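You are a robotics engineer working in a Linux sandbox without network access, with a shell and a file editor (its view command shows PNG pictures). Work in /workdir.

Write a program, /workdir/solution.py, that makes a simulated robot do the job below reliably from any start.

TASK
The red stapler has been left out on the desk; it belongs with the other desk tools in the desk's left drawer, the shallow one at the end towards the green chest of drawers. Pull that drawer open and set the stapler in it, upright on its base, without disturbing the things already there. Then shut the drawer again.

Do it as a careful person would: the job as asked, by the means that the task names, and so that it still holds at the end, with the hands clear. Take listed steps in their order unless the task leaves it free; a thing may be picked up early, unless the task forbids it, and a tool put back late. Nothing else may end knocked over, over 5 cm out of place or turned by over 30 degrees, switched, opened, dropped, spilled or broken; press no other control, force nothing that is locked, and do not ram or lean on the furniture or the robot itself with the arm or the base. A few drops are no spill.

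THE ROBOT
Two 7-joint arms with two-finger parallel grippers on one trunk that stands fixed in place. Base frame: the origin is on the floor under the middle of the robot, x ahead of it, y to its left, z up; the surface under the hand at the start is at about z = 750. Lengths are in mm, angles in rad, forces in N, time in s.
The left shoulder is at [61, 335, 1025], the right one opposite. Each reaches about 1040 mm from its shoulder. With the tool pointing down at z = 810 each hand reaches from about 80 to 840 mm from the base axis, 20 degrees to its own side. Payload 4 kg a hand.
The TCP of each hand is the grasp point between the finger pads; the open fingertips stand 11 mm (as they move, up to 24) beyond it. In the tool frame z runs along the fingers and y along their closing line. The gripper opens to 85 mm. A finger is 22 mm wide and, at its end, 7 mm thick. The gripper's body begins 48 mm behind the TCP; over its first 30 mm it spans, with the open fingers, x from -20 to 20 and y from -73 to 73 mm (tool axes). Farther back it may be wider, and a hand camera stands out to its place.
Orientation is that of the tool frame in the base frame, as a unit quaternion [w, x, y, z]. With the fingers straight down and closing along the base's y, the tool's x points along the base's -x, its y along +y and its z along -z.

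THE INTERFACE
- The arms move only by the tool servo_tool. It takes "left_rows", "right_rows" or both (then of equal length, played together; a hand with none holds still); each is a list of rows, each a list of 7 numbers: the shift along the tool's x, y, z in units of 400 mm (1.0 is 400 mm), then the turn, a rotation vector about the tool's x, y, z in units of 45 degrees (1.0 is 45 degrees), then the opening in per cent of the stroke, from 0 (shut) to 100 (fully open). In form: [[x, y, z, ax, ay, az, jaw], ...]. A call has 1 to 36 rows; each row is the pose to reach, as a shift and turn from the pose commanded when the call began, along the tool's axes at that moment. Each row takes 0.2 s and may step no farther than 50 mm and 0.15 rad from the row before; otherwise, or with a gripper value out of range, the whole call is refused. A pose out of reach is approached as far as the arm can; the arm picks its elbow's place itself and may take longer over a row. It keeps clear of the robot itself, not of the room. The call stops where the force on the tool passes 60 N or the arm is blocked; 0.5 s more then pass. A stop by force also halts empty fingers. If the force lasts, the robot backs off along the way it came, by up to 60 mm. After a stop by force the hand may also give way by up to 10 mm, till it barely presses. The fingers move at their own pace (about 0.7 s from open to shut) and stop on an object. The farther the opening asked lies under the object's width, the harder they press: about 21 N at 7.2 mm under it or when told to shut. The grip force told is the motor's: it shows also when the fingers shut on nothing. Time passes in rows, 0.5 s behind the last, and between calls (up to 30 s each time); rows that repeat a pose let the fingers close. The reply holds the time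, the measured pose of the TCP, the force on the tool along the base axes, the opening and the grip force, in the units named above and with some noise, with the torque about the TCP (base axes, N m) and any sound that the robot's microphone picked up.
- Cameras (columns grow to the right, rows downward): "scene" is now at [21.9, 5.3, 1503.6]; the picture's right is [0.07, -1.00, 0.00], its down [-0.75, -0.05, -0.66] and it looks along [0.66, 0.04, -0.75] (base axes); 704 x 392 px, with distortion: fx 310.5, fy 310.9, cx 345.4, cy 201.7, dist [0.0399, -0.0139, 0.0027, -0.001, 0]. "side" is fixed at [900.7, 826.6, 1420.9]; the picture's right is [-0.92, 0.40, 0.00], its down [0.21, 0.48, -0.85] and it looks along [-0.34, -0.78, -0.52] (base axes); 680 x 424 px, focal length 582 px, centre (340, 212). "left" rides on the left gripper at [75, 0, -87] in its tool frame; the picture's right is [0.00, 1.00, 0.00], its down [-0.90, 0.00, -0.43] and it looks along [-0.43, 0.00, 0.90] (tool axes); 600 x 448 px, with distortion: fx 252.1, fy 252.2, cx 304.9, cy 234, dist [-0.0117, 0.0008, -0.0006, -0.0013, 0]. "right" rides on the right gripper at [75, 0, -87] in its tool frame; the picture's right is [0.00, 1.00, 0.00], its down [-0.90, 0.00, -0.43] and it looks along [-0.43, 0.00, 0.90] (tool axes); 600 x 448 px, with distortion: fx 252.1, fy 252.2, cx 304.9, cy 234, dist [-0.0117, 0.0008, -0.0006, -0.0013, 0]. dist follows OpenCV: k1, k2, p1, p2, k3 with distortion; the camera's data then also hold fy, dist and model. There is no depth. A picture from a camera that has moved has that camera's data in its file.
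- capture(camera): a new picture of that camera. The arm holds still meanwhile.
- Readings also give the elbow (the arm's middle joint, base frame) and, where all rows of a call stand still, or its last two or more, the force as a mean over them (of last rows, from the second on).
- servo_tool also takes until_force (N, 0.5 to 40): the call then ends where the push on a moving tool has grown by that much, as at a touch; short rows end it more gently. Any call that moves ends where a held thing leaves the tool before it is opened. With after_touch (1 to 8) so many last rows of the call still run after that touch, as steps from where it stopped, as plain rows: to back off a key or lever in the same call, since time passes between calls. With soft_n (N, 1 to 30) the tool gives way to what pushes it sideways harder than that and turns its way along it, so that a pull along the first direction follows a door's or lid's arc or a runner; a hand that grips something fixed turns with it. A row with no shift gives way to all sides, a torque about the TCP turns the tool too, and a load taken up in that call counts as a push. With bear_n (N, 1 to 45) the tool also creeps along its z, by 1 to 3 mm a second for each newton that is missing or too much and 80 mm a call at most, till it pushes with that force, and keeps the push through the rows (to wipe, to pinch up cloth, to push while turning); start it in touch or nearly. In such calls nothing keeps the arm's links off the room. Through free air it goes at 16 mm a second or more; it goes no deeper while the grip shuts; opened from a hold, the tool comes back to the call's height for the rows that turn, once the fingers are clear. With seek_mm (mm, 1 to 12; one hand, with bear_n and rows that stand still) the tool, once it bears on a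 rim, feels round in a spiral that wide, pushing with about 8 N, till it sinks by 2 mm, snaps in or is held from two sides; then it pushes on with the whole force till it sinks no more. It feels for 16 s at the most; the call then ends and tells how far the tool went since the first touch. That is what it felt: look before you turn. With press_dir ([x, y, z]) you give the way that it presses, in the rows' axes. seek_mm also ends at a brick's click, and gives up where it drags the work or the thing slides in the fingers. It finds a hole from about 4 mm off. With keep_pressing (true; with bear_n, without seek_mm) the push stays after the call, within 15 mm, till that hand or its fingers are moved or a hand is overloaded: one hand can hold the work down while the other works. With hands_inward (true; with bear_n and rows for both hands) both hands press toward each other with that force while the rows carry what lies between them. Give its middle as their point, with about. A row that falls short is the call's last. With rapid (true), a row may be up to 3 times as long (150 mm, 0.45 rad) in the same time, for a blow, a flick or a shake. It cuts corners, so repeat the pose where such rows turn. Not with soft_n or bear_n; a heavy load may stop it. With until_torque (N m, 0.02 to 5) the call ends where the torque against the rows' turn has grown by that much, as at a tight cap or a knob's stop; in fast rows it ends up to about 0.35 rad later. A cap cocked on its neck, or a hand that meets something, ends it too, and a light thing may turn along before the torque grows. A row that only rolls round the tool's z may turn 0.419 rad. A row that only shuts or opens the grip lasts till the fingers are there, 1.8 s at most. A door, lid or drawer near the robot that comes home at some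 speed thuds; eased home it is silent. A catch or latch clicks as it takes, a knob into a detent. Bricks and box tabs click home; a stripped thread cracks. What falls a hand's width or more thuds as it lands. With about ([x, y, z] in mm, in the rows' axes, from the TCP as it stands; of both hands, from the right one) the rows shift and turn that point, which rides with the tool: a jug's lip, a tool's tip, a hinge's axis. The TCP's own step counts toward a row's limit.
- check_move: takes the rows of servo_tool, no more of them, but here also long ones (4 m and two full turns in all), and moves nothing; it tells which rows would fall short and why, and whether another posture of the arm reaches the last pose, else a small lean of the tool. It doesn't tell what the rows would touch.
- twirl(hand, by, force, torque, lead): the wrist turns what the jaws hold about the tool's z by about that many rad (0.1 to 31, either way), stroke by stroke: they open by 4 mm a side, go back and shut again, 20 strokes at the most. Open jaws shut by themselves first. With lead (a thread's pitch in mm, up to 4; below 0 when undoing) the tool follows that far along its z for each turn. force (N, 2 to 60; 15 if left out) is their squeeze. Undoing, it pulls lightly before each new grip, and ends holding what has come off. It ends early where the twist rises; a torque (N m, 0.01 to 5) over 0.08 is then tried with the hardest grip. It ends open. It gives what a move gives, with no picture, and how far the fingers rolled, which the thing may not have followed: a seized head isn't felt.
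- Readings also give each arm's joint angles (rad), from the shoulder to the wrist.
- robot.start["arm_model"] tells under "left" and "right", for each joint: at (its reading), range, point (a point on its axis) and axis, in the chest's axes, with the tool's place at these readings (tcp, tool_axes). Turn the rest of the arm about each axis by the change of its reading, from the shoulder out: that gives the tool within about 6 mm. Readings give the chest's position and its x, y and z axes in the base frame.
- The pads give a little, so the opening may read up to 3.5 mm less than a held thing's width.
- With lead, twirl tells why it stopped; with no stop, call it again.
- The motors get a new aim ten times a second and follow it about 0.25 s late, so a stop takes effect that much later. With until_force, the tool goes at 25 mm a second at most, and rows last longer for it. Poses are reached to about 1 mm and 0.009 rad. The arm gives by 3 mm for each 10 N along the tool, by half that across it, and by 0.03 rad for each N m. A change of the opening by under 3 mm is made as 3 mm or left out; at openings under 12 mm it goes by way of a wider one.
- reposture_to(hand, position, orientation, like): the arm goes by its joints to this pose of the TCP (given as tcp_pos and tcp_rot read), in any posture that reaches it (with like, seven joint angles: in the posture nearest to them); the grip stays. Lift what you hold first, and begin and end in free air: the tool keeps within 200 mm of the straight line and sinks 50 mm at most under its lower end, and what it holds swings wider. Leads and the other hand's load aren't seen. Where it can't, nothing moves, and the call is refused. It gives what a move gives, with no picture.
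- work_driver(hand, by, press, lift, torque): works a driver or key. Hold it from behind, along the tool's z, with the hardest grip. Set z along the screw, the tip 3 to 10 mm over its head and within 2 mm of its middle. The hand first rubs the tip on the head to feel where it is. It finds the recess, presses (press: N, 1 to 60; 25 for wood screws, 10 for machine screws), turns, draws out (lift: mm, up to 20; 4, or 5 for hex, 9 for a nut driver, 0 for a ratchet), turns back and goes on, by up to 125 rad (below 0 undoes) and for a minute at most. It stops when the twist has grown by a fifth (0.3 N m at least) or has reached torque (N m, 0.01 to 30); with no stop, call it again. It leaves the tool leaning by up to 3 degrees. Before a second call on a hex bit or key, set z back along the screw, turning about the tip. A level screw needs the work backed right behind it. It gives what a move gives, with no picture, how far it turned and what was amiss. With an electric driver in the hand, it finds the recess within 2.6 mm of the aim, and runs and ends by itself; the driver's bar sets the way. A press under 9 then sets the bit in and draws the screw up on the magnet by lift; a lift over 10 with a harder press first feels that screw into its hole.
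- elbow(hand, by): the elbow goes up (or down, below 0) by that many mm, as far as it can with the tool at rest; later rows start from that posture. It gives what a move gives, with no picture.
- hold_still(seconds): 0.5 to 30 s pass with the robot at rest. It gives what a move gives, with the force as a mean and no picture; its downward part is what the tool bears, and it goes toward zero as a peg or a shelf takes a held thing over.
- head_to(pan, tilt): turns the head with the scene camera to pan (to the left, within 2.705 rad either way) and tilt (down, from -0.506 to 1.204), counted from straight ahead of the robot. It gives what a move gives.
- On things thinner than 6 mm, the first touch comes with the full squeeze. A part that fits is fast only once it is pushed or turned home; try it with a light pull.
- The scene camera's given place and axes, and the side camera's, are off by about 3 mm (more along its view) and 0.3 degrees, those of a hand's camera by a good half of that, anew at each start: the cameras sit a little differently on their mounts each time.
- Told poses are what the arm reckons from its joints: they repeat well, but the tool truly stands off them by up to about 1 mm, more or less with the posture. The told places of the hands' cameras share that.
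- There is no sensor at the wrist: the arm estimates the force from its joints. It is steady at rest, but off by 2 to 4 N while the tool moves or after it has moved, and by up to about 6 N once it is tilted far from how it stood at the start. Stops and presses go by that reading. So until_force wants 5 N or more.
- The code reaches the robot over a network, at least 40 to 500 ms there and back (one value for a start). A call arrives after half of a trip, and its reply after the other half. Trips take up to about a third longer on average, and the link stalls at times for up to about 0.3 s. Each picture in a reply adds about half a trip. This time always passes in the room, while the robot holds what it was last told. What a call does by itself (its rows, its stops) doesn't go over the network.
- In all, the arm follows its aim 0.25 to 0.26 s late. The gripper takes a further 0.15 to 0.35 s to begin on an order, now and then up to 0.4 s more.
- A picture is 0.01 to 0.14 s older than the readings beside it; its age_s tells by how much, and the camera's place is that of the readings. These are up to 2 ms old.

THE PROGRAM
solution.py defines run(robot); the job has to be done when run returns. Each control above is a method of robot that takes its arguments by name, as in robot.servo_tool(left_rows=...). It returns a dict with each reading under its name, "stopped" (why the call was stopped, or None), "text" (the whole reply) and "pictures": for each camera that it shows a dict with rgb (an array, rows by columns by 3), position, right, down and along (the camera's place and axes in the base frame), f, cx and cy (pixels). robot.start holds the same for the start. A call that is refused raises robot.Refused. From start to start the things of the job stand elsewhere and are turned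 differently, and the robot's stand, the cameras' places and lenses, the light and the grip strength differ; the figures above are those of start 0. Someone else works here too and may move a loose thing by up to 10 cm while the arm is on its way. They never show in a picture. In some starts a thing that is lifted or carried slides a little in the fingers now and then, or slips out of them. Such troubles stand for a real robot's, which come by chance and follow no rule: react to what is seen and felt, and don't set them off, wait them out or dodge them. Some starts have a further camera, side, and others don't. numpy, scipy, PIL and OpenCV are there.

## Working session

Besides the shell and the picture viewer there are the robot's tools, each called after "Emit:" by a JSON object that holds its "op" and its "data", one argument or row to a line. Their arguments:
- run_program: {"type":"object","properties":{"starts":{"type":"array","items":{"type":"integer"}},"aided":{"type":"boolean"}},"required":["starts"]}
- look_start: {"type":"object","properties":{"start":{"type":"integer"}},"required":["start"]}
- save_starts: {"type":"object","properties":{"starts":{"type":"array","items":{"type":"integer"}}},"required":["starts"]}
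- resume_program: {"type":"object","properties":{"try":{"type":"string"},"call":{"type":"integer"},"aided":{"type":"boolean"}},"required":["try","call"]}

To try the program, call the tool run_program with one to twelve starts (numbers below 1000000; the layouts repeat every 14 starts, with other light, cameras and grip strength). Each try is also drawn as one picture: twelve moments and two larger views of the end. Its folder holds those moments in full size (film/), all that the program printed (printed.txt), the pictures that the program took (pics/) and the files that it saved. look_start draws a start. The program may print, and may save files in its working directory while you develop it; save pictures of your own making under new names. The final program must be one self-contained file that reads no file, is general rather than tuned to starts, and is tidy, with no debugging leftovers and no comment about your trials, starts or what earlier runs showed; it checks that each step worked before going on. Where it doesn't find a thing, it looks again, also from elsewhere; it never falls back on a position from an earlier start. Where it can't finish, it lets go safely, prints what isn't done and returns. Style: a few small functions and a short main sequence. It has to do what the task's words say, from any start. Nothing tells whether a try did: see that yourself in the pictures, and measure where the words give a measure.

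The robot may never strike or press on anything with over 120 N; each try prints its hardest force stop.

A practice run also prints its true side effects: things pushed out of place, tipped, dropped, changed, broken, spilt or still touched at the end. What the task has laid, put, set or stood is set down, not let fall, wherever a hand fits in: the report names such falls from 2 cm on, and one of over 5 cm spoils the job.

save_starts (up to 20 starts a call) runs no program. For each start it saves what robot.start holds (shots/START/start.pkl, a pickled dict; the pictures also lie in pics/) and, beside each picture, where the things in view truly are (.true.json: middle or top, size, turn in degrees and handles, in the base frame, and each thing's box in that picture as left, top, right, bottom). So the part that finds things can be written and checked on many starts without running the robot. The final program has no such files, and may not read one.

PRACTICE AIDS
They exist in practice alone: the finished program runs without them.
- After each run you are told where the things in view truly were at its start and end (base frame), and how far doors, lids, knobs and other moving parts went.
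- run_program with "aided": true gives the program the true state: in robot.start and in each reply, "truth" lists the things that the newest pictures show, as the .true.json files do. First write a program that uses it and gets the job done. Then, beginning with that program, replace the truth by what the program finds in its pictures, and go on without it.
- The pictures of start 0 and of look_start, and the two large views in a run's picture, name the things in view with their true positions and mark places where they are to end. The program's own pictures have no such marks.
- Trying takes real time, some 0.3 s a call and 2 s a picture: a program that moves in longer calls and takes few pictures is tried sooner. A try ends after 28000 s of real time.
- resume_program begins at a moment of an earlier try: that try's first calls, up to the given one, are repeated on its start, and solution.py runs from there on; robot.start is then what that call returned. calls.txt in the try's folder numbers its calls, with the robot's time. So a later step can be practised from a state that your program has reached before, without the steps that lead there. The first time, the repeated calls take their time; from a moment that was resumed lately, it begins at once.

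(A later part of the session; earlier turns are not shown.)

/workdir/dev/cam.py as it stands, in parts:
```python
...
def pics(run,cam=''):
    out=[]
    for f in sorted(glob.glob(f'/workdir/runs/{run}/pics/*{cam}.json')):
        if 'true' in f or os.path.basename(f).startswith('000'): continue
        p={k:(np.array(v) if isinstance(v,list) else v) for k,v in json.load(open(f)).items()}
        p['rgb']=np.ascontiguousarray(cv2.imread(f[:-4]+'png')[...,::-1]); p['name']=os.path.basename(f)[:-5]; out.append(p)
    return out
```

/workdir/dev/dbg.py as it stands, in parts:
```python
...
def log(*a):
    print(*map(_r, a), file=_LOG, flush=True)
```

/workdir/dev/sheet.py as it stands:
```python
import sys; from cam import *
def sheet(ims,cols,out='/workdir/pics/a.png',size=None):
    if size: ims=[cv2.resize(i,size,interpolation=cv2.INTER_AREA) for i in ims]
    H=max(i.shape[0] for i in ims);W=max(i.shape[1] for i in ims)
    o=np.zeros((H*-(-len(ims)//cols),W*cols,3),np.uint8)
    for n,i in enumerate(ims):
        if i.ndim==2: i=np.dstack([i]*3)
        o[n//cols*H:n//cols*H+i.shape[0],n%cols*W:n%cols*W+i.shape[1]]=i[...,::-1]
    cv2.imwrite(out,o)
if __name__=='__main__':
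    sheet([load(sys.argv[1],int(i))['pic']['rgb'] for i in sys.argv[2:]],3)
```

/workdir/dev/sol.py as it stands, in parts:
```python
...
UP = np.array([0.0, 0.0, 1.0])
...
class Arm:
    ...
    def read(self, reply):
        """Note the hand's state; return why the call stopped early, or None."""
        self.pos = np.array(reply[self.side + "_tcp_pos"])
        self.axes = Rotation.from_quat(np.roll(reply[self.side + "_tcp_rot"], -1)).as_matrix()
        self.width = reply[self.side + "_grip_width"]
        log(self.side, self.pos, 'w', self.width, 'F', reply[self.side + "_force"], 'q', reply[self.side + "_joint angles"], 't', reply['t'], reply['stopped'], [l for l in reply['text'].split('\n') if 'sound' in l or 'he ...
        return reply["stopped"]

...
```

```bash
cd /workdir && cp dev/final_v1.py solution.py; grep -h -m1 '^WATCH' runs/023_start218/log.txt; for d in runs/023_*; do echo $d; grep '^grasp\|held thing' $d/log.txt | cut -c1-120; grep '^WATCH' $d/log.txt | sed -E "s/'(box|size|name|handles)': (\[[^]]*\]|'[^']*'),? ?//g" | cut -c1-260; done
```

```text
WATCH lifted w 35.5 tcp [ 837.5 -358.6  808.6] x [28.8 84.3 45.5] [{'name': 'stapler', 'centre': [838.0, -358.0, 786.0], 'size': [150.0, 38.0, 32.0], 'yaw': -112.0, 'tilt': 0, 'foot_top_z': [770.0, 802.0]}, {'name': 'stapler arm', 'centre': [837.0, -359.0, 811.0], 'handles': [[853.0, -321.0, 826.0]], 'moves': 'turns', 'axis': [-0.93, 0.37, 0.0], 'pivot': [816.0, -413.0, 794.0], 'now': -0.0, 'shut_open': [0.0, 9.0]}]
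runs/023_start218
grasp right [array([0.4, 0.9, 0. ]), 27, -6]
WATCH lifted w 35.5 tcp [ 837.5 -358.6  808.6] x [28.8 84.3 45.5] [{'centre': [838.0, -358.0, 786.0], 'yaw': -112.0, 'tilt': 0, 'foot_top_z': [770.0, 802.0]}, {'centre': [837.0, -359.0, 811.0], ], 'moves': 'turns', 'axis': [-0.93, 0.37, 0.0], 'pivot': [816.0, 
WATCH 0 w 35.5 tcp [ 695.5 -309.6  807.4] x [ 65.5 -60.6  45.1] [{'centre': [698.0, -309.0, 784.0], 'yaw': 136.0, 'tilt': 3, 'foot_top_z': [766.0, 802.0]}, {'centre': [696.0, -309.0, 809.0], ], 'moves': 'turns', 'axis': [0.69, 0.72, 0.05], 'pivot': [655.0, -26
WATCH 1 w 35.5 tcp [ 535.4 -147.1  807.2] x [ 64.9 -61.2  45.3] [{'centre': [537.0, -146.0, 784.0], 'yaw': 136.0, 'tilt': 3, 'foot_top_z': [766.0, 801.0]}, {'centre': [536.0, -146.0, 809.0], ], 'moves': 'turns', 'axis': [0.7, 0.71, 0.06], 'pivot': [495.0, -105
WATCH 2 w 35.5 tcp [ 535.4 -146.9  690.7] x [ 64.9 -61.2  45.3] [{'centre': [538.0, -146.0, 667.0], 'yaw': 136.0, 'tilt': 3, 'foot_top_z': [649.0, 685.0]}, {'centre': [536.0, -146.0, 692.0], ], 'moves': 'turns', 'axis': [0.7, 0.71, 0.06], 'pivot': [496.0, -105
WATCH down w 35.5 tcp [ 535.7 -147.7  647. ] x [ 64.8 -61.1  45.5] [{'centre': [538.0, -147.0, 624.0], 'yaw': 136.0, 'tilt': 3, 'foot_top_z': [607.0, 641.0]}, {'centre': [536.0, -147.0, 648.0], ], 'moves': 'turns', 'axis': [0.7, 0.71, 0.05], 'pivot': [495.0, -
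runs/023_start220
grasp right [array([0.8, 0.6, 0. ]), 18, 0]
WATCH lifted w 34.8 tcp [798.5 -44.8 804.7] x [76.9 55.8 31.2] [{'centre': [798.0, -44.0, 787.0], 'yaw': -145.0, 'tilt': 0, 'foot_top_z': [771.0, 803.0]}, {'centre': [797.0, -45.0, 812.0], ], 'moves': 'turns', 'axis': [-0.58, 0.82, -0.01], 'pivot': [750.0, -78
WATCH 0 w 34.8 tcp [ 660.8 -205.   805.5] x [ 67.8 -66.6  31. ] [{'centre': [661.0, -205.0, 788.0], 'yaw': 135.0, 'tilt': 0, 'foot_top_z': [771.0, 804.0]}, {'centre': [660.0, -204.0, 813.0], ], 'moves': 'turns', 'axis': [0.71, 0.71, 0.0], 'pivot': [619.0, -163
WATCH 1 w 34.8 tcp [500.3 -43.9 805.1] x [ 67.1 -67.2  31.4] [{'centre': [500.0, -44.0, 787.0], 'yaw': 135.0, 'tilt': 0, 'foot_top_z': [771.0, 803.0]}, {'centre': [499.0, -43.0, 812.0], ], 'moves': 'turns', 'axis': [0.71, 0.7, 0.0], 'pivot': [459.0, -1.0, 795.
WATCH 2 w 34.8 tcp [501.  -43.8 686.7] x [ 67.3 -67.5  30.2] [{'centre': [500.0, -44.0, 669.0], 'yaw': 134.0, 'tilt': 1, 'foot_top_z': [652.0, 686.0]}, {'centre': [499.0, -43.0, 694.0], ], 'moves': 'turns', 'axis': [0.71, 0.7, 0.0], 'pivot': [459.0, -2.0, 678.
WATCH down w 34.8 tcp [499.3 -44.9 641.1] x [ 67.1 -67.5  30.8] [{'centre': [499.0, -45.0, 623.0], 'yaw': 134.0, 'tilt': 0, 'foot_top_z': [607.0, 640.0]}, {'centre': [498.0, -44.0, 648.0], ], 'moves': 'turns', 'axis': [0.71, 0.7, 0.0], 'pivot': [458.0, -3.0, 6
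runs/023_start69
grasp right [array([ 0.4, -0.9, -0. ]), 0, 0]
grasp right [array([ 0.2, -1. , -0. ]), 0, 0]
WATCH lifted w 36.0 tcp [ 660.6 -321.9  802. ] x [ 15.8 -98.7   0. ] [{'centre': [661.0, -321.0, 786.0], 'yaw': -82.0, 'tilt': 1, 'foot_top_z': [769.0, 802.0]}, {'centre': [661.0, -323.0, 811.0], ], 'moves': 'turns', 'axis': [-0.99, -0.14, -0.01], 'pivot': [66
WATCH 0 w 34.8 tcp [ 696.4 -237.5  801.1] x [ 70.7 -70.7  -0.5] [{'centre': [695.0, -236.0, 782.0], 'yaw': -45.0, 'tilt': 3, 'foot_top_z': [763.0, 802.0]}, {'centre': [696.0, -237.0, 807.0], ], 'moves': 'turns', 'axis': [-0.71, -0.7, 0.01], 'pivot': [736.0, -2
WATCH 1 w 35.3 tcp [538.8 -78.7 802. ] x [ 70.5 -70.9   0.2] [{'centre': [535.0, -76.0, 773.0], 'yaw': -45.0, 'tilt': 4, 'foot_top_z': [751.0, 795.0]}, {'centre': [538.0, -78.0, 798.0], ], 'moves': 'turns', 'axis': [-0.7, -0.71, 0.01], 'pivot': [577.0, -118.0,
WATCH 2 w 35.3 tcp [538.7 -78.4 683.7] x [ 70.5 -70.9   0.3] [{'centre': [534.0, -76.0, 655.0], 'yaw': -45.0, 'tilt': 4, 'foot_top_z': [633.0, 677.0]}, {'centre': [537.0, -78.0, 680.0], ], 'moves': 'turns', 'axis': [-0.7, -0.71, 0.01], 'pivot': [577.0, -117.0,
WATCH down w 35.3 tcp [537.1 -78.5 655.9] x [ 70.5 -70.9  -0.1] [{'centre': [534.0, -76.0, 623.0], 'yaw': -45.0, 'tilt': 1, 'foot_top_z': [607.0, 640.0]}, {'centre': [535.0, -77.0, 648.0], ], 'moves': 'turns', 'axis': [-0.7, -0.71, 0.01], 'pivot': [576.0, -118
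runs/023_start92
grasp right [array([0.4, 0.9, 0. ]), 27, -6]
WATCH lifted w 36.0 tcp [ 838.9 -358.2  808.6] x [28.6 84.5 45.1] [{'centre': [838.0, -356.0, 786.0], 'yaw': -112.0, 'tilt': 0, 'foot_top_z': [770.0, 802.0]}, {'centre': [838.0, -358.0, 811.0], ], 'moves': 'turns', 'axis': [-0.93, 0.37, 0.0], 'pivot': [817.0, 
WATCH 0 w 35.6 tcp [ 693.7 -310.1  809. ] x [ 64.8 -61.   45.5] [{'centre': [711.0, -330.0, 767.0], 'yaw': 135.0, 'tilt': 3, 'foot_top_z': [750.0, 784.0]}, {'centre': [711.0, -328.0, 792.0], ], 'moves': 'turns', 'axis': [0.7, 0.71, -0.05], 'pivot': [670.0, -28
WATCH 1 w 35.6 tcp [ 533.6 -151.7  808.2] x [ 65.  -60.8  45.5] [{'centre': [551.0, -171.0, 766.0], 'yaw': 136.0, 'tilt': 3, 'foot_top_z': [749.0, 783.0]}, {'centre': [551.0, -170.0, 791.0], ], 'moves': 'turns', 'axis': [0.7, 0.71, -0.05], 'pivot': [509.0, -13
WATCH 2 w 35.6 tcp [ 534.2 -150.4  689.6] x [ 65.  -61.2  45. ] [{'centre': [552.0, -170.0, 647.0], 'yaw': 136.0, 'tilt': 2, 'foot_top_z': [630.0, 664.0]}, {'centre': [552.0, -169.0, 672.0], ], 'moves': 'turns', 'axis': [0.7, 0.71, -0.04], 'pivot': [510.0, -12
WATCH down w 35.6 tcp [ 534.5 -151.4  662.7] x [ 64.6 -61.1  45.8] [{'centre': [551.0, -171.0, 624.0], 'yaw': 135.0, 'tilt': 3, 'foot_top_z': [607.0, 641.0]}, {'centre': [552.0, -170.0, 645.0], ], 'moves': 'turns', 'axis': [0.71, 0.71, -0.05], 'pivot': [510.0,
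runs/023_start93
grasp right [array([0.7, 0.7, 0. ]), 0, 0]
WATCH lifted w 35.6 tcp [ 636.5 -420.6  803.2] x [74.1 67.2 -0.2] [{'centre': [637.0, -419.0, 766.0], 'yaw': -137.0, 'tilt': 0, 'foot_top_z': [750.0, 782.0]}, {'centre': [636.0, -420.0, 791.0], ], 'moves': 'turns', 'axis': [-0.68, 0.74, 0.01], 'pivot': [594.0,
WATCH 0 w 35.3 tcp [ 696.9 -317.   802.4] x [ 71.1 -70.3  -0.4] [{'centre': [698.0, -318.0, 766.0], 'yaw': 136.0, 'tilt': 0, 'foot_top_z': [750.0, 782.0]}, {'centre': [697.0, -317.0, 791.0], ], 'moves': 'turns', 'axis': [0.7, 0.72, 0.0], 'pivot': [655.0, -277.
WATCH 1 w 35.3 tcp [ 536.5 -154.2  799.9] x [ 71.  -70.4   0.3] [{'centre': [538.0, -155.0, 763.0], 'yaw': 136.0, 'tilt': 1, 'foot_top_z': [746.0, 779.0]}, {'centre': [537.0, -154.0, 788.0], ], 'moves': 'turns', 'axis': [0.7, 0.71, 0.01], 'pivot': [496.0, -114
WATCH 2 w 35.3 tcp [ 534.6 -155.3  683.5] x [ 71.  -70.4   0.3] [{'centre': [536.0, -156.0, 646.0], 'yaw': 136.0, 'tilt': 1, 'foot_top_z': [630.0, 663.0]}, {'centre': [535.0, -155.0, 672.0], ], 'moves': 'turns', 'axis': [0.7, 0.71, 0.01], 'pivot': [494.0, -115
WATCH down w 35.3 tcp [ 535.  -155.   658.6] x [ 71.  -70.4   0.3] [{'centre': [536.0, -156.0, 623.0], 'yaw': 135.0, 'tilt': 0, 'foot_top_z': [607.0, 639.0]}, {'centre': [535.0, -155.0, 647.0], ], 'moves': 'turns', 'axis': [0.7, 0.71, 0.0], 'pivot': [494.0, -1
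runs/023_start97
grasp right [array([ 0.5, -0.9, -0. ]), 0, 0]
WATCH lifted w 36.4 tcp [ 724.7 -257.7  802.9] x [ 45.5 -89.    0.2] [{'centre': [725.0, -258.0, 788.0], 'yaw': -64.0, 'tilt': 1, 'foot_top_z': [772.0, 804.0]}, {'centre': [726.0, -260.0, 813.0], ], 'moves': 'turns', 'axis': [-0.9, -0.45, -0.01], 'pivot': [751
WATCH 0 w 36.4 tcp [ 696.6 -234.7  801. ] x [ 70.4 -71.1   0. ] [{'centre': [697.0, -235.0, 786.0], 'yaw': -46.0, 'tilt': 1, 'foot_top_z': [770.0, 803.0]}, {'centre': [698.0, -236.0, 811.0], ], 'moves': 'turns', 'axis': [-0.72, -0.7, -0.01], 'pivot': [738.0, -
WATCH 1 w 36.4 tcp [534.8 -72.1 803. ] x [ 71.  -70.4   0.1] [{'centre': [536.0, -73.0, 788.0], 'yaw': -45.0, 'tilt': 0, 'foot_top_z': [772.0, 804.0]}, {'centre': [537.0, -74.0, 813.0], ], 'moves': 'turns', 'axis': [-0.7, -0.71, 0.0], 'pivot': [578.0, -115.0, 
WATCH 2 w 36.4 tcp [535.  -71.7 683.4] x [ 70.5 -70.9  -0.1] [{'centre': [536.0, -73.0, 669.0], 'yaw': -45.0, 'tilt': 0, 'foot_top_z': [653.0, 685.0]}, {'centre': [537.0, -74.0, 694.0], ], 'moves': 'turns', 'axis': [-0.71, -0.7, 0.0], 'pivot': [578.0, -115.0, 
WATCH down w 36.4 tcp [535.4 -71.8 638.1] x [ 70.8 -70.6   0.1] [{'centre': [537.0, -73.0, 623.0], 'yaw': -45.0, 'tilt': 0, 'foot_top_z': [607.0, 640.0]}, {'centre': [537.0, -74.0, 649.0], ], 'moves': 'turns', 'axis': [-0.71, -0.71, 0.0], 'pivot': [578.0, -115
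```

```bash
cd /workdir/dev && python3 - <<'E'
from cam import *
from sheet import sheet
ims=[]
for r in ('023_start218','023_start92','023_start93','023_start69'):
    ps=[p for p in pics(r) if 'right' in p['name']]
    sel=ps[-9:-4]
    print(r,[p['name'] for p in sel])
    ims+=[p['rgb'] for p in sel]
sheet(ims,5,size=(360,269))
E
```

```text
023_start218 ['044_right', '047_right', '050_right', '052_right', '055_right']
023_start92 ['044_right', '047_right', '050_right', '052_right', '055_right']
023_start93 ['043_right', '047_right', '049_right', '052_right', '054_right']
023_start69 ['057_right', '061_right', '063_right', '066_right', '068_right']
```

View /workdir/pics/a.png

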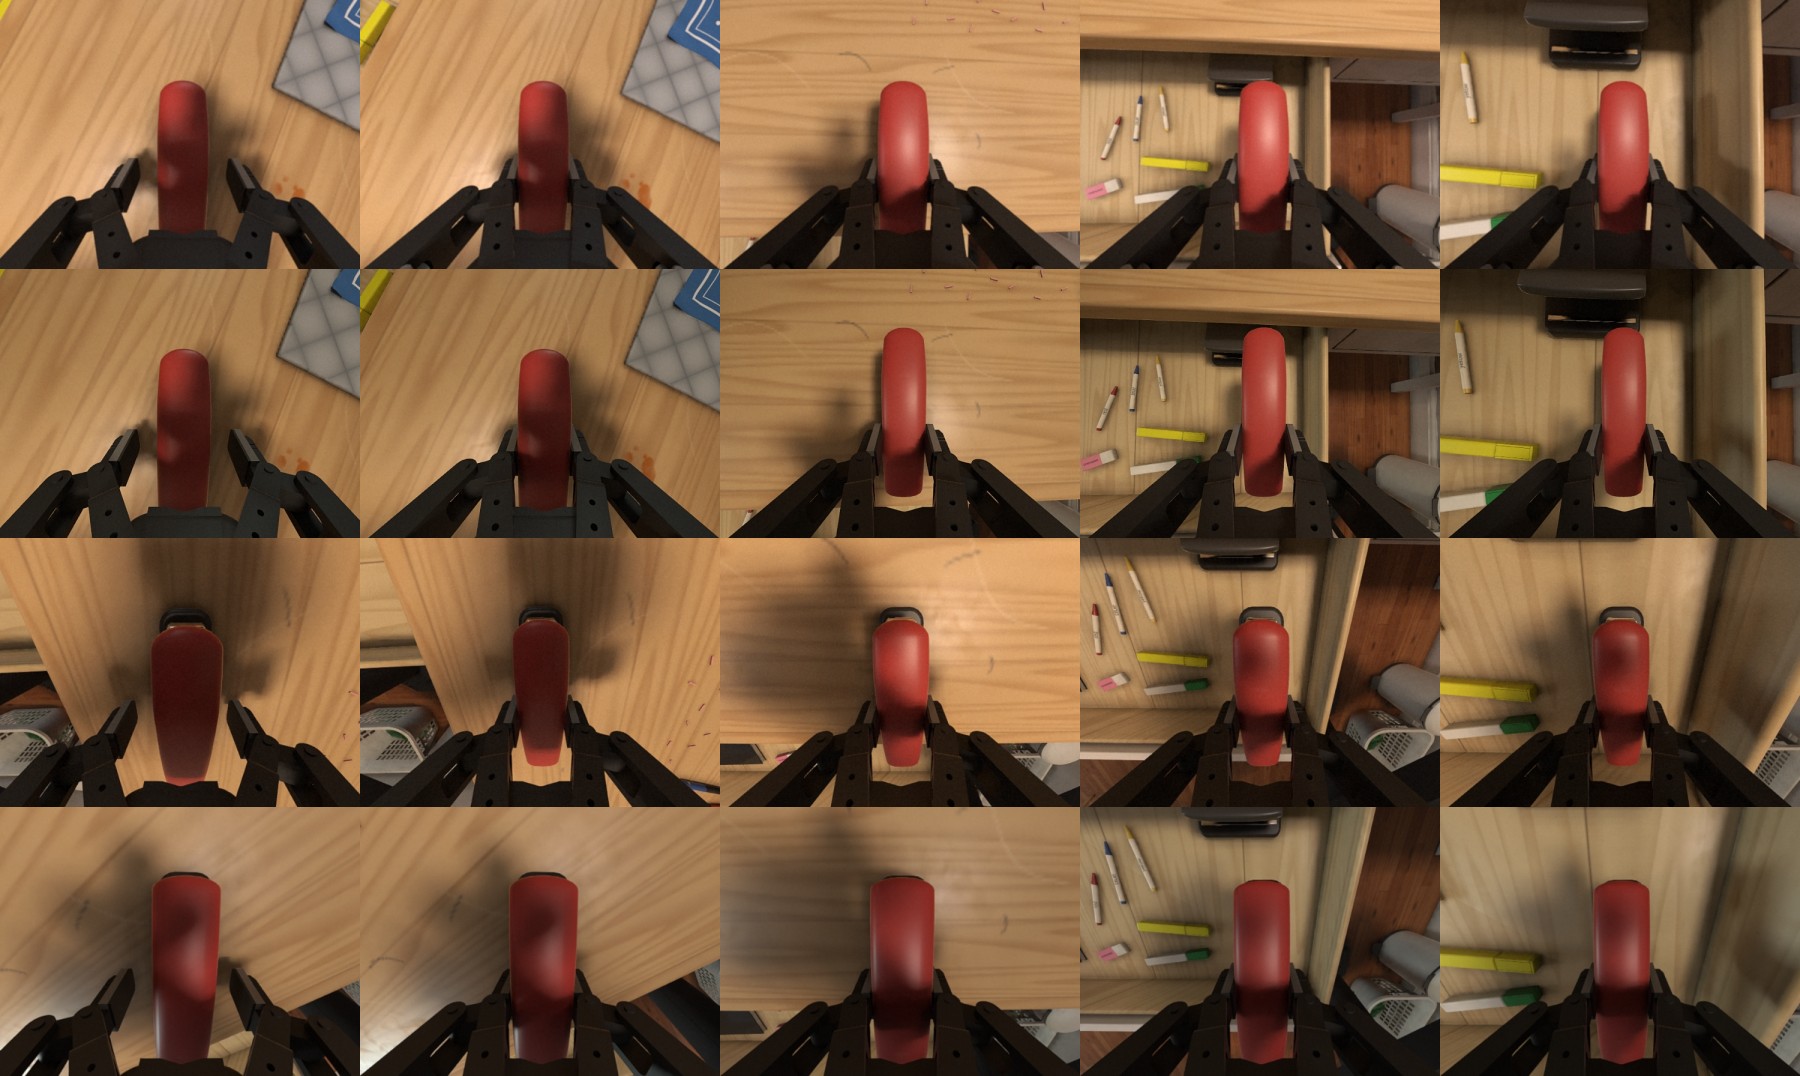

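```bash
cd /workdir/dev && cat > t_slide.py <<'E'
import sys,re,ast
from cam import *
import importlib.util
src=open('/workdir/dev/sol.py').read()
S={'log':lambda *a:None}; exec(src,S)
np.set_printoptions(precision=1,suppress=True,linewidth=200)
CT=np.radians(25.5)
def tool(p):
    z=np.cos(CT)*p['along']-np.sin(CT)*p['down']; y=p['right']; x=np.cross(y,z); A=np.column_stack([x,y,z])
    return p['position']-A@S['CAMERA_PLACE'],A
def est(p):
    pos,A=tool(p)
    c=S['nearest']([b for b in S['red_blobs'](p,pos[2]) if b.length>40],pos)
    if c is None: return None
    eye=p['position']; end=c.centre+c.length/2*c.axis*np.sign(c.axis@A[:,0])
    return A.T@(eye+(end-eye)*34/c.width-pos),A,c
for d in sorted(glob.glob('/workdir/runs/%s*'%sys.argv[1])):
    r=os.path.basename(d); ps=[p for p in pics(r) if 'right' in p['name']][-9:-3]
    W=[l for l in open(d+'/log.txt') if l.startswith('WATCH')][-5:]
    ref=est(ps[0]); print(r,'ref',ref[0],round(ref[2].width,1))
    for p,l in zip(ps[1:],W):
        tcp=np.array(re.search(r'tcp \[([^]]*)\]',l).group(1).split(),float); c=np.array(ast.literal_eval(re.search(r"'centre': (\[[^]]*\])",l).group(1)))
        e=est(p); h=S['level'](e[1][:,0]); s=e[1]@(e[0]-ref[0])
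        print('  ',p['name'],'est fwd,up %.1f %.1f'%(s@h,s[2]),' true rel %.1f %.1f'%((c-tcp)@h,(c-tcp)[2]),'L,W %.0f %.1f'%(e[2].length,e[2].width))
E
python3 t_slide.py 023
```

```text
023_start218 ref [67.1  0.7 24.9] 36.8
   047_right est fwd,up -1.3 2.3  true rel 0.7 -22.6 L,W 112 37.7
   050_right est fwd,up -1.8 3.3  true rel 1.4 -23.4 L,W 112 37.9
   052_right est fwd,up -0.9 2.2  true rel 0.4 -23.2 L,W 112 37.5
   055_right est fwd,up -1.2 1.9  true rel 1.3 -23.7 L,W 112 37.4
   057_right est fwd,up -1.2 2.0  true rel 1.2 -23.0 L,W 112 37.5
023_start220 ref [70.4  1.1  4.7] 40.7
   047_right est fwd,up -0.5 3.9  true rel 0.1 -17.7 L,W 123 42.7
   050_right est fwd,up -0.6 4.6  true rel 0.1 -17.5 L,W 124 42.9
   052_right est fwd,up 0.2 2.8  true rel -0.1 -18.1 L,W 124 42.1
   054_right est fwd,up -0.6 4.6  true rel -0.6 -17.7 L,W 124 42.6
   057_right est fwd,up -0.3 3.6  true rel -0.1 -18.1 L,W 124 42.3
023_start69 ref [ 74.8   0.9 -22.6] 46.0
   061_right est fwd,up -0.0 3.3  true rel -0.8 -16.0 L,W 171 48.4
   063_right est fwd,up -0.6 2.5  true rel -2.1 -19.1 L,W 173 47.5
   066_right est fwd,up -1.8 -4.9  true rel -4.6 -29.0 L,W 170 42.7
   068_right est fwd,up -1.9 -5.9  true rel -5.0 -28.7 L,W 170 42.1
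   072_right est fwd,up -2.5 -8.6  true rel -4.0 -32.9 L,W 165 40.5
023_start92 ref [67.8  0.8 19.7] 38.6
   047_right est fwd,up -0.8 1.9  true rel 1.8 -22.6 L,W 118 39.4
   050_right est fwd,up 25.6 -19.8  true rel 26.2 -42.0 L,W 124 32.2
   052_right est fwd,up 24.7 -16.1  true rel 25.9 -42.2 L,W 125 33.2
   055_right est fwd,up 21.9 -11.6  true rel 26.4 -42.6 L,W 125 34.4
   058_right est fwd,up 25.1 -21.4  true rel 25.5 -38.7 L,W 125 31.8
023_start93 ref [ 67.3  -0.8 -21.7] 45.2
   047_right est fwd,up 1.1 -19.0  true rel 1.4 -37.2 L,W 120 35.1
   049_right est fwd,up 1.3 -13.8  true rel 1.5 -36.4 L,W 120 37.3
   052_right est fwd,up 1.5 -17.6  true rel 1.6 -36.9 L,W 121 35.8
   054_right est fwd,up 1.2 -19.4  true rel 1.5 -37.5 L,W 120 35.0
   058_right est fwd,up 1.8 -13.9  true rel 1.4 -35.6 L,W 123 37.4
023_start97 ref [ 72.6  -1.  -20.1] 44.3
   047_right est fwd,up 0.1 1.8  true rel 0.4 -14.9 L,W 148 45.5
   050_right est fwd,up 0.0 1.6  true rel 0.5 -15.0 L,W 148 45.3
   052_right est fwd,up 0.7 3.3  true rel 1.5 -15.0 L,W 149 46.5
   055_right est fwd,up 0.7 3.1  true rel 1.6 -14.4 L,W 149 46.4
   057_right est fwd,up 0.5 2.6  true rel 2.0 -15.1 L,W 149 46.1
```

```bash
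cd /workdir/dev && cat > t_lean.py <<'E'
import sys
from cam import *
src=open('/workdir/dev/sol.py').read()
S={'log':lambda *a:None}; exec(src,S)
np.set_printoptions(precision=1,suppress=True,linewidth=200)
unit=S['unit']
def cross(pics,pts):
    eyes=[p['position'] for p in pics]; rays=[unit(q-e) for q,e in zip(pts,eyes)]
    A=[np.eye(3)-np.outer(r,r) for r in rays]; P=np.linalg.solve(sum(A),sum(m@e for m,e in zip(A,eyes)))
    return P,np.linalg.norm(A[0]@(P-eyes[0]))
def go(run,names,z=650):
    ps=[p for p in pics(run) if p['name'][:3] in names]
    cov=lambda z:[max(S['red_blobs'](p,z),key=lambda b:b.length*b.width*(b.width<70)) for p in ps]
    c,r=cross(ps,[b.centre for b in cov(z)]); seen=cov(c[2])
    E=[cross(ps,[b.centre+b.length/2*b.axis*np.sign(w*b.axis@seen[0].axis) for b in seen]) for w in(-1,1)]
    d=E[1][0]-E[0][0]; a=unit(d)
    base=unit(ps[1]['position']-ps[0]['position'])
    def tb(p):
        col=S['colours'](p); return max(S['blobs'](p,col[...,1]-col[...,2]>.42,c,a,S['level'](np.cross(UP,a))),key=lambda b:b.length*b.width*(b.width<70))
    print(run,names,'c',c,'res %.1f %.1f %.1f'%(r,E[0][1],E[1][1]),'len %.0f tilt %.0f yaw %.0f'%(np.linalg.norm(d),np.degrees(np.arcsin(a[2])),np.degrees(np.arctan2(a[1],a[0]))),'base.axis %.2f'%(base@S['level'](a)),[(round(b.length),round(b.width)) for b in seen],[(round(b.length),round(b.width)) for b in map(tb,ps)])
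if __name__=='__main__':
    go('022_start218',('066','068')); go('014_start55',('066','068')); go('018_start97',('065','067'))
    for d in sorted(glob.glob('/workdir/runs/020_*')):
        r=os.path.basename(d); ps=[p for p in pics(r) if 'scene' not in p['name']]
        go(r,(ps[4]['name'][:3],ps[5]['name'][:3]),790); go(r,(ps[-4]['name'][:3],ps[-3]['name'][:3]))
E
python3 t_lean.py
```

```text
022_start218 ('066', '068') c [ 579.8 -196.7  680.4] res 0.6 1.0 0.1 len 146 tilt -40 yaw 134 base.axis -0.86 [(115, 37), (93, 35)] [(144, 36), (147, 34)]
014_start55 ('066', '068') c [ 596.1 -138.3  689. ] res 0.2 1.0 1.2 len 194 tilt -59 yaw 138 base.axis -0.88 [(103, 41), (58, 39)] [(355, 63), (202, 38)]
018_start97 ('065', '067') c [ 570.3 -127.1  683.7] res 0.3 0.3 0.2 len 141 tilt -21 yaw 132 base.axis -0.93 [(136, 36), (121, 35)] [(141, 35), (141, 34)]
020_start200 ('037', '040') c [921.6  -6.7 793.8] res 0.1 0.2 0.3 len 142 tilt 8 yaw 4 base.axis 0.30 [(146, 36), (144, 36)] [(142, 36), (141, 36)]
020_start200 ('077', '079') c [535.1 -80.  649.7] res 0.3 0.3 0.3 len 141 tilt -4 yaw 137 base.axis -0.94 [(142, 35), (139, 35)] [(141, 35), (141, 35)]
020_start201 ('036', '038') c [ 694.2 -326.6  795.9] res 0.2 0.4 0.1 len 141 tilt 1 yaw 15 base.axis -0.25 [(140, 38), (141, 37)] [(141, 38), (141, 37)]
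020_start201 ('059', '061') c [ 533.1 -149.5  652.4] res 0.2 0.4 0.9 len 141 tilt -2 yaw 136 base.axis -0.91 [(142, 35), (140, 35)] [(142, 35), (141, 35)]
020_start202 ('036', '039') c [ 725.4 -422.6  787.5] res 0.1 0.2 0.4 len 142 tilt -4 yaw 39 base.axis -0.71 [(143, 36), (140, 36)] [(142, 36), (141, 36)]
020_start202 ('058', '060') c [ 501.5 -107.7  646.2] res 0.2 0.0 0.4 len 141 tilt 3 yaw 135 base.axis -0.95 [(139, 35), (142, 33)] [(141, 34), (141, 34)]
020_start203 ('036', '039') c [ 748.4 -177.5  787.1] res 0.3 0.1 0.7 len 146 tilt -13 yaw 43 base.axis -0.49 [(144, 37), (141, 37)] [(145, 37), (146, 36)]
020_start203 ('059', '061') c [ 534.7 -151.7  646.9] res 0.2 0.7 0.2 len 141 tilt 5 yaw 138 base.axis -0.90 [(139, 36), (142, 35)] [(142, 36), (141, 36)]
020_start204 ('036', '039') c [ 837.2 -358.6  797.6] res 0.1 0.1 0.2 len 140 tilt 4 yaw 68 base.axis -0.94 [(138, 35), (141, 35)] [(140, 35), (140, 35)]
020_start204 ('059', '061') c [ 531.4 -147.   652. ] res 0.1 0.0 0.3 len 142 tilt -5 yaw 136 base.axis -0.91 [(143, 36), (139, 35)] [(142, 35), (141, 35)]
020_start205 ('036', '038') c [ 635.  -424.7  792.4] res 0.4 0.8 0.1 len 139 tilt 2 yaw 42 base.axis -0.79 [(138, 35), (140, 35)] [(138, 35), (139, 35)]
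020_start205 ('060', '062') c [ 535.7 -152.6  647.9] res 0.1 0.4 0.5 len 140 tilt -4 yaw 135 base.axis -0.92 [(141, 35), (138, 35)] [(140, 35), (139, 34)]
020_start206 ('036', '039') c [798.5 -44.1 792.5] res 0.5 0.5 0.5 len 143 tilt 6 yaw 35 base.axis -0.23 [(142, 38), (143, 37)] [(143, 38), (143, 37)]
020_start206 ('058', '060') c [498.8 -42.5 655. ] res 0.2 0.4 0.9 len 141 tilt -4 yaw 136 base.axis -0.97 [(142, 35), (138, 34)] [(141, 35), (140, 33)]
020_start207 ('036', '038') c [ 766.6 -238.1  792.9] res 0.3 0.5 0.1 len 141 tilt -5 yaw 110 base.axis -0.97 [(142, 35), (139, 35)] [(141, 35), (141, 35)]
020_start207 ('058', '060') c [ 544.7 -135.3  651.3] res 0.1 0.3 0.0 len 141 tilt -5 yaw 135 base.axis -0.92 [(141, 35), (139, 35)] [(140, 35), (141, 35)]
020_start208 ('036', '039') c [ 830.8 -214.9  792. ] res 0.4 0.3 0.5 len 140 tilt 5 yaw 170 base.axis -0.33 [(138, 35), (140, 35)] [(139, 35), (140, 35)]
020_start208 ('059', '061') c [574.1 -76.2 648.9] res 0.3 0.6 0.1 len 139 tilt -3 yaw 0 base.axis 0.43 [(138, 35), (140, 35)] [(138, 35), (140, 35)]
020_start209 ('036', '039') c [ 722.6 -258.9  792.1] res 0.2 0.5 0.0 len 141 tilt 3 yaw 117 base.axis -0.94 [(139, 36), (141, 36)] [(140, 36), (141, 36)]
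020_start209 ('059', '061') c [531.9 -75.8 648.8] res 0.0 0.1 0.1 len 140 tilt 3 yaw 135 base.axis -0.96 [(139, 35), (141, 34)] [(140, 35), (140, 34)]
020_start210 ('036', '039') c [ 789.  -321.8  790.5] res 0.3 0.4 0.3 len 141 tilt 4 yaw 36 base.axis -0.60 [(140, 35), (141, 36)] [(141, 35), (141, 35)]
020_start210 ('060', '062') c [469.2 -77.9 646.8] res 0.5 0.6 0.5 len 141 tilt -5 yaw 135 base.axis -0.97 [(143, 35), (139, 35)] [(141, 35), (141, 34)]
020_start211 ('036', '039') c [ 785.4 -196.5  788.5] res 0.0 0.4 0.4 len 142 tilt 7 yaw 33 base.axis -0.39 [(142, 37), (142, 36)] [(143, 37), (141, 36)]
020_start211 ('060', '062') c [ 536.6 -150.6  647.6] res 0.2 0.7 0.2 len 140 tilt -4 yaw 135 base.axis -0.91 [(142, 35), (138, 34)] [(141, 35), (140, 34)]
```

```bash
cd /workdir/dev && python3 - <<'E'
from cam import *
from sheet import sheet
ims=[p['rgb'] for p in pics('014_start55') if p['name'][:3] in ('064','066','068')]
sheet(ims,3,size=(560,400))
E
cat ../runs/014_start55/printed.txt; grep -c . ../runs/014_start55/calls.txt; grep -n 'DROPPED' -A3 ../runs/014_*/log.txt | grep DROPPED; for d in ../runs/014_*; do echo $d $(cat $d/printed.txt | tr '\n' ' '); done
```

```text
drop at 0.77
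Stopped, as the stapler was not found. Not done: set the stapler in it, shut the drawer.
70
../runs/014_start43/log.txt:38:DROPPED at 0.41
../runs/014_start45/log.txt:38:DROPPED at 0.402
../runs/014_start47/log.txt:38:DROPPED at 0.337
../runs/014_start48/log.txt:49:DROPPED at 0.556
../runs/014_start51/log.txt:38:DROPPED at 0.82
../runs/014_start53/log.txt:38:DROPPED at 0.502
../runs/014_start54/log.txt:38:DROPPED at 0.603
../runs/014_start55/log.txt:38:DROPPED at 0.775
../runs/014_start43 drop at 0.41 The stapler stands in the drawer, and the drawer is shut.
../runs/014_start45 drop at 0.4 Stopped, as the stapler was not found. Not done: set the stapler in it, shut the drawer.
../runs/014_start47 drop at 0.34 The stapler stands in the drawer, and the drawer is shut.
../runs/014_start48 drop at 0.56 Stopped, as the stapler was not found. Not done: set the stapler in it, shut the drawer.
../runs/014_start51 drop at 0.82 The stapler stands in the drawer, and the drawer is shut.
../runs/014_start53 drop at 0.5 Stopped, as the stapler could not be set upright into the drawer. Not done: set the stapler in it, shut the drawer.
../runs/014_start54 drop at 0.6 The stapler stands in the drawer, and the drawer is shut.
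../runs/014_start55 drop at 0.77 Stopped, as the stapler was not found. Not done: set the stapler in it, shut the drawer.
```

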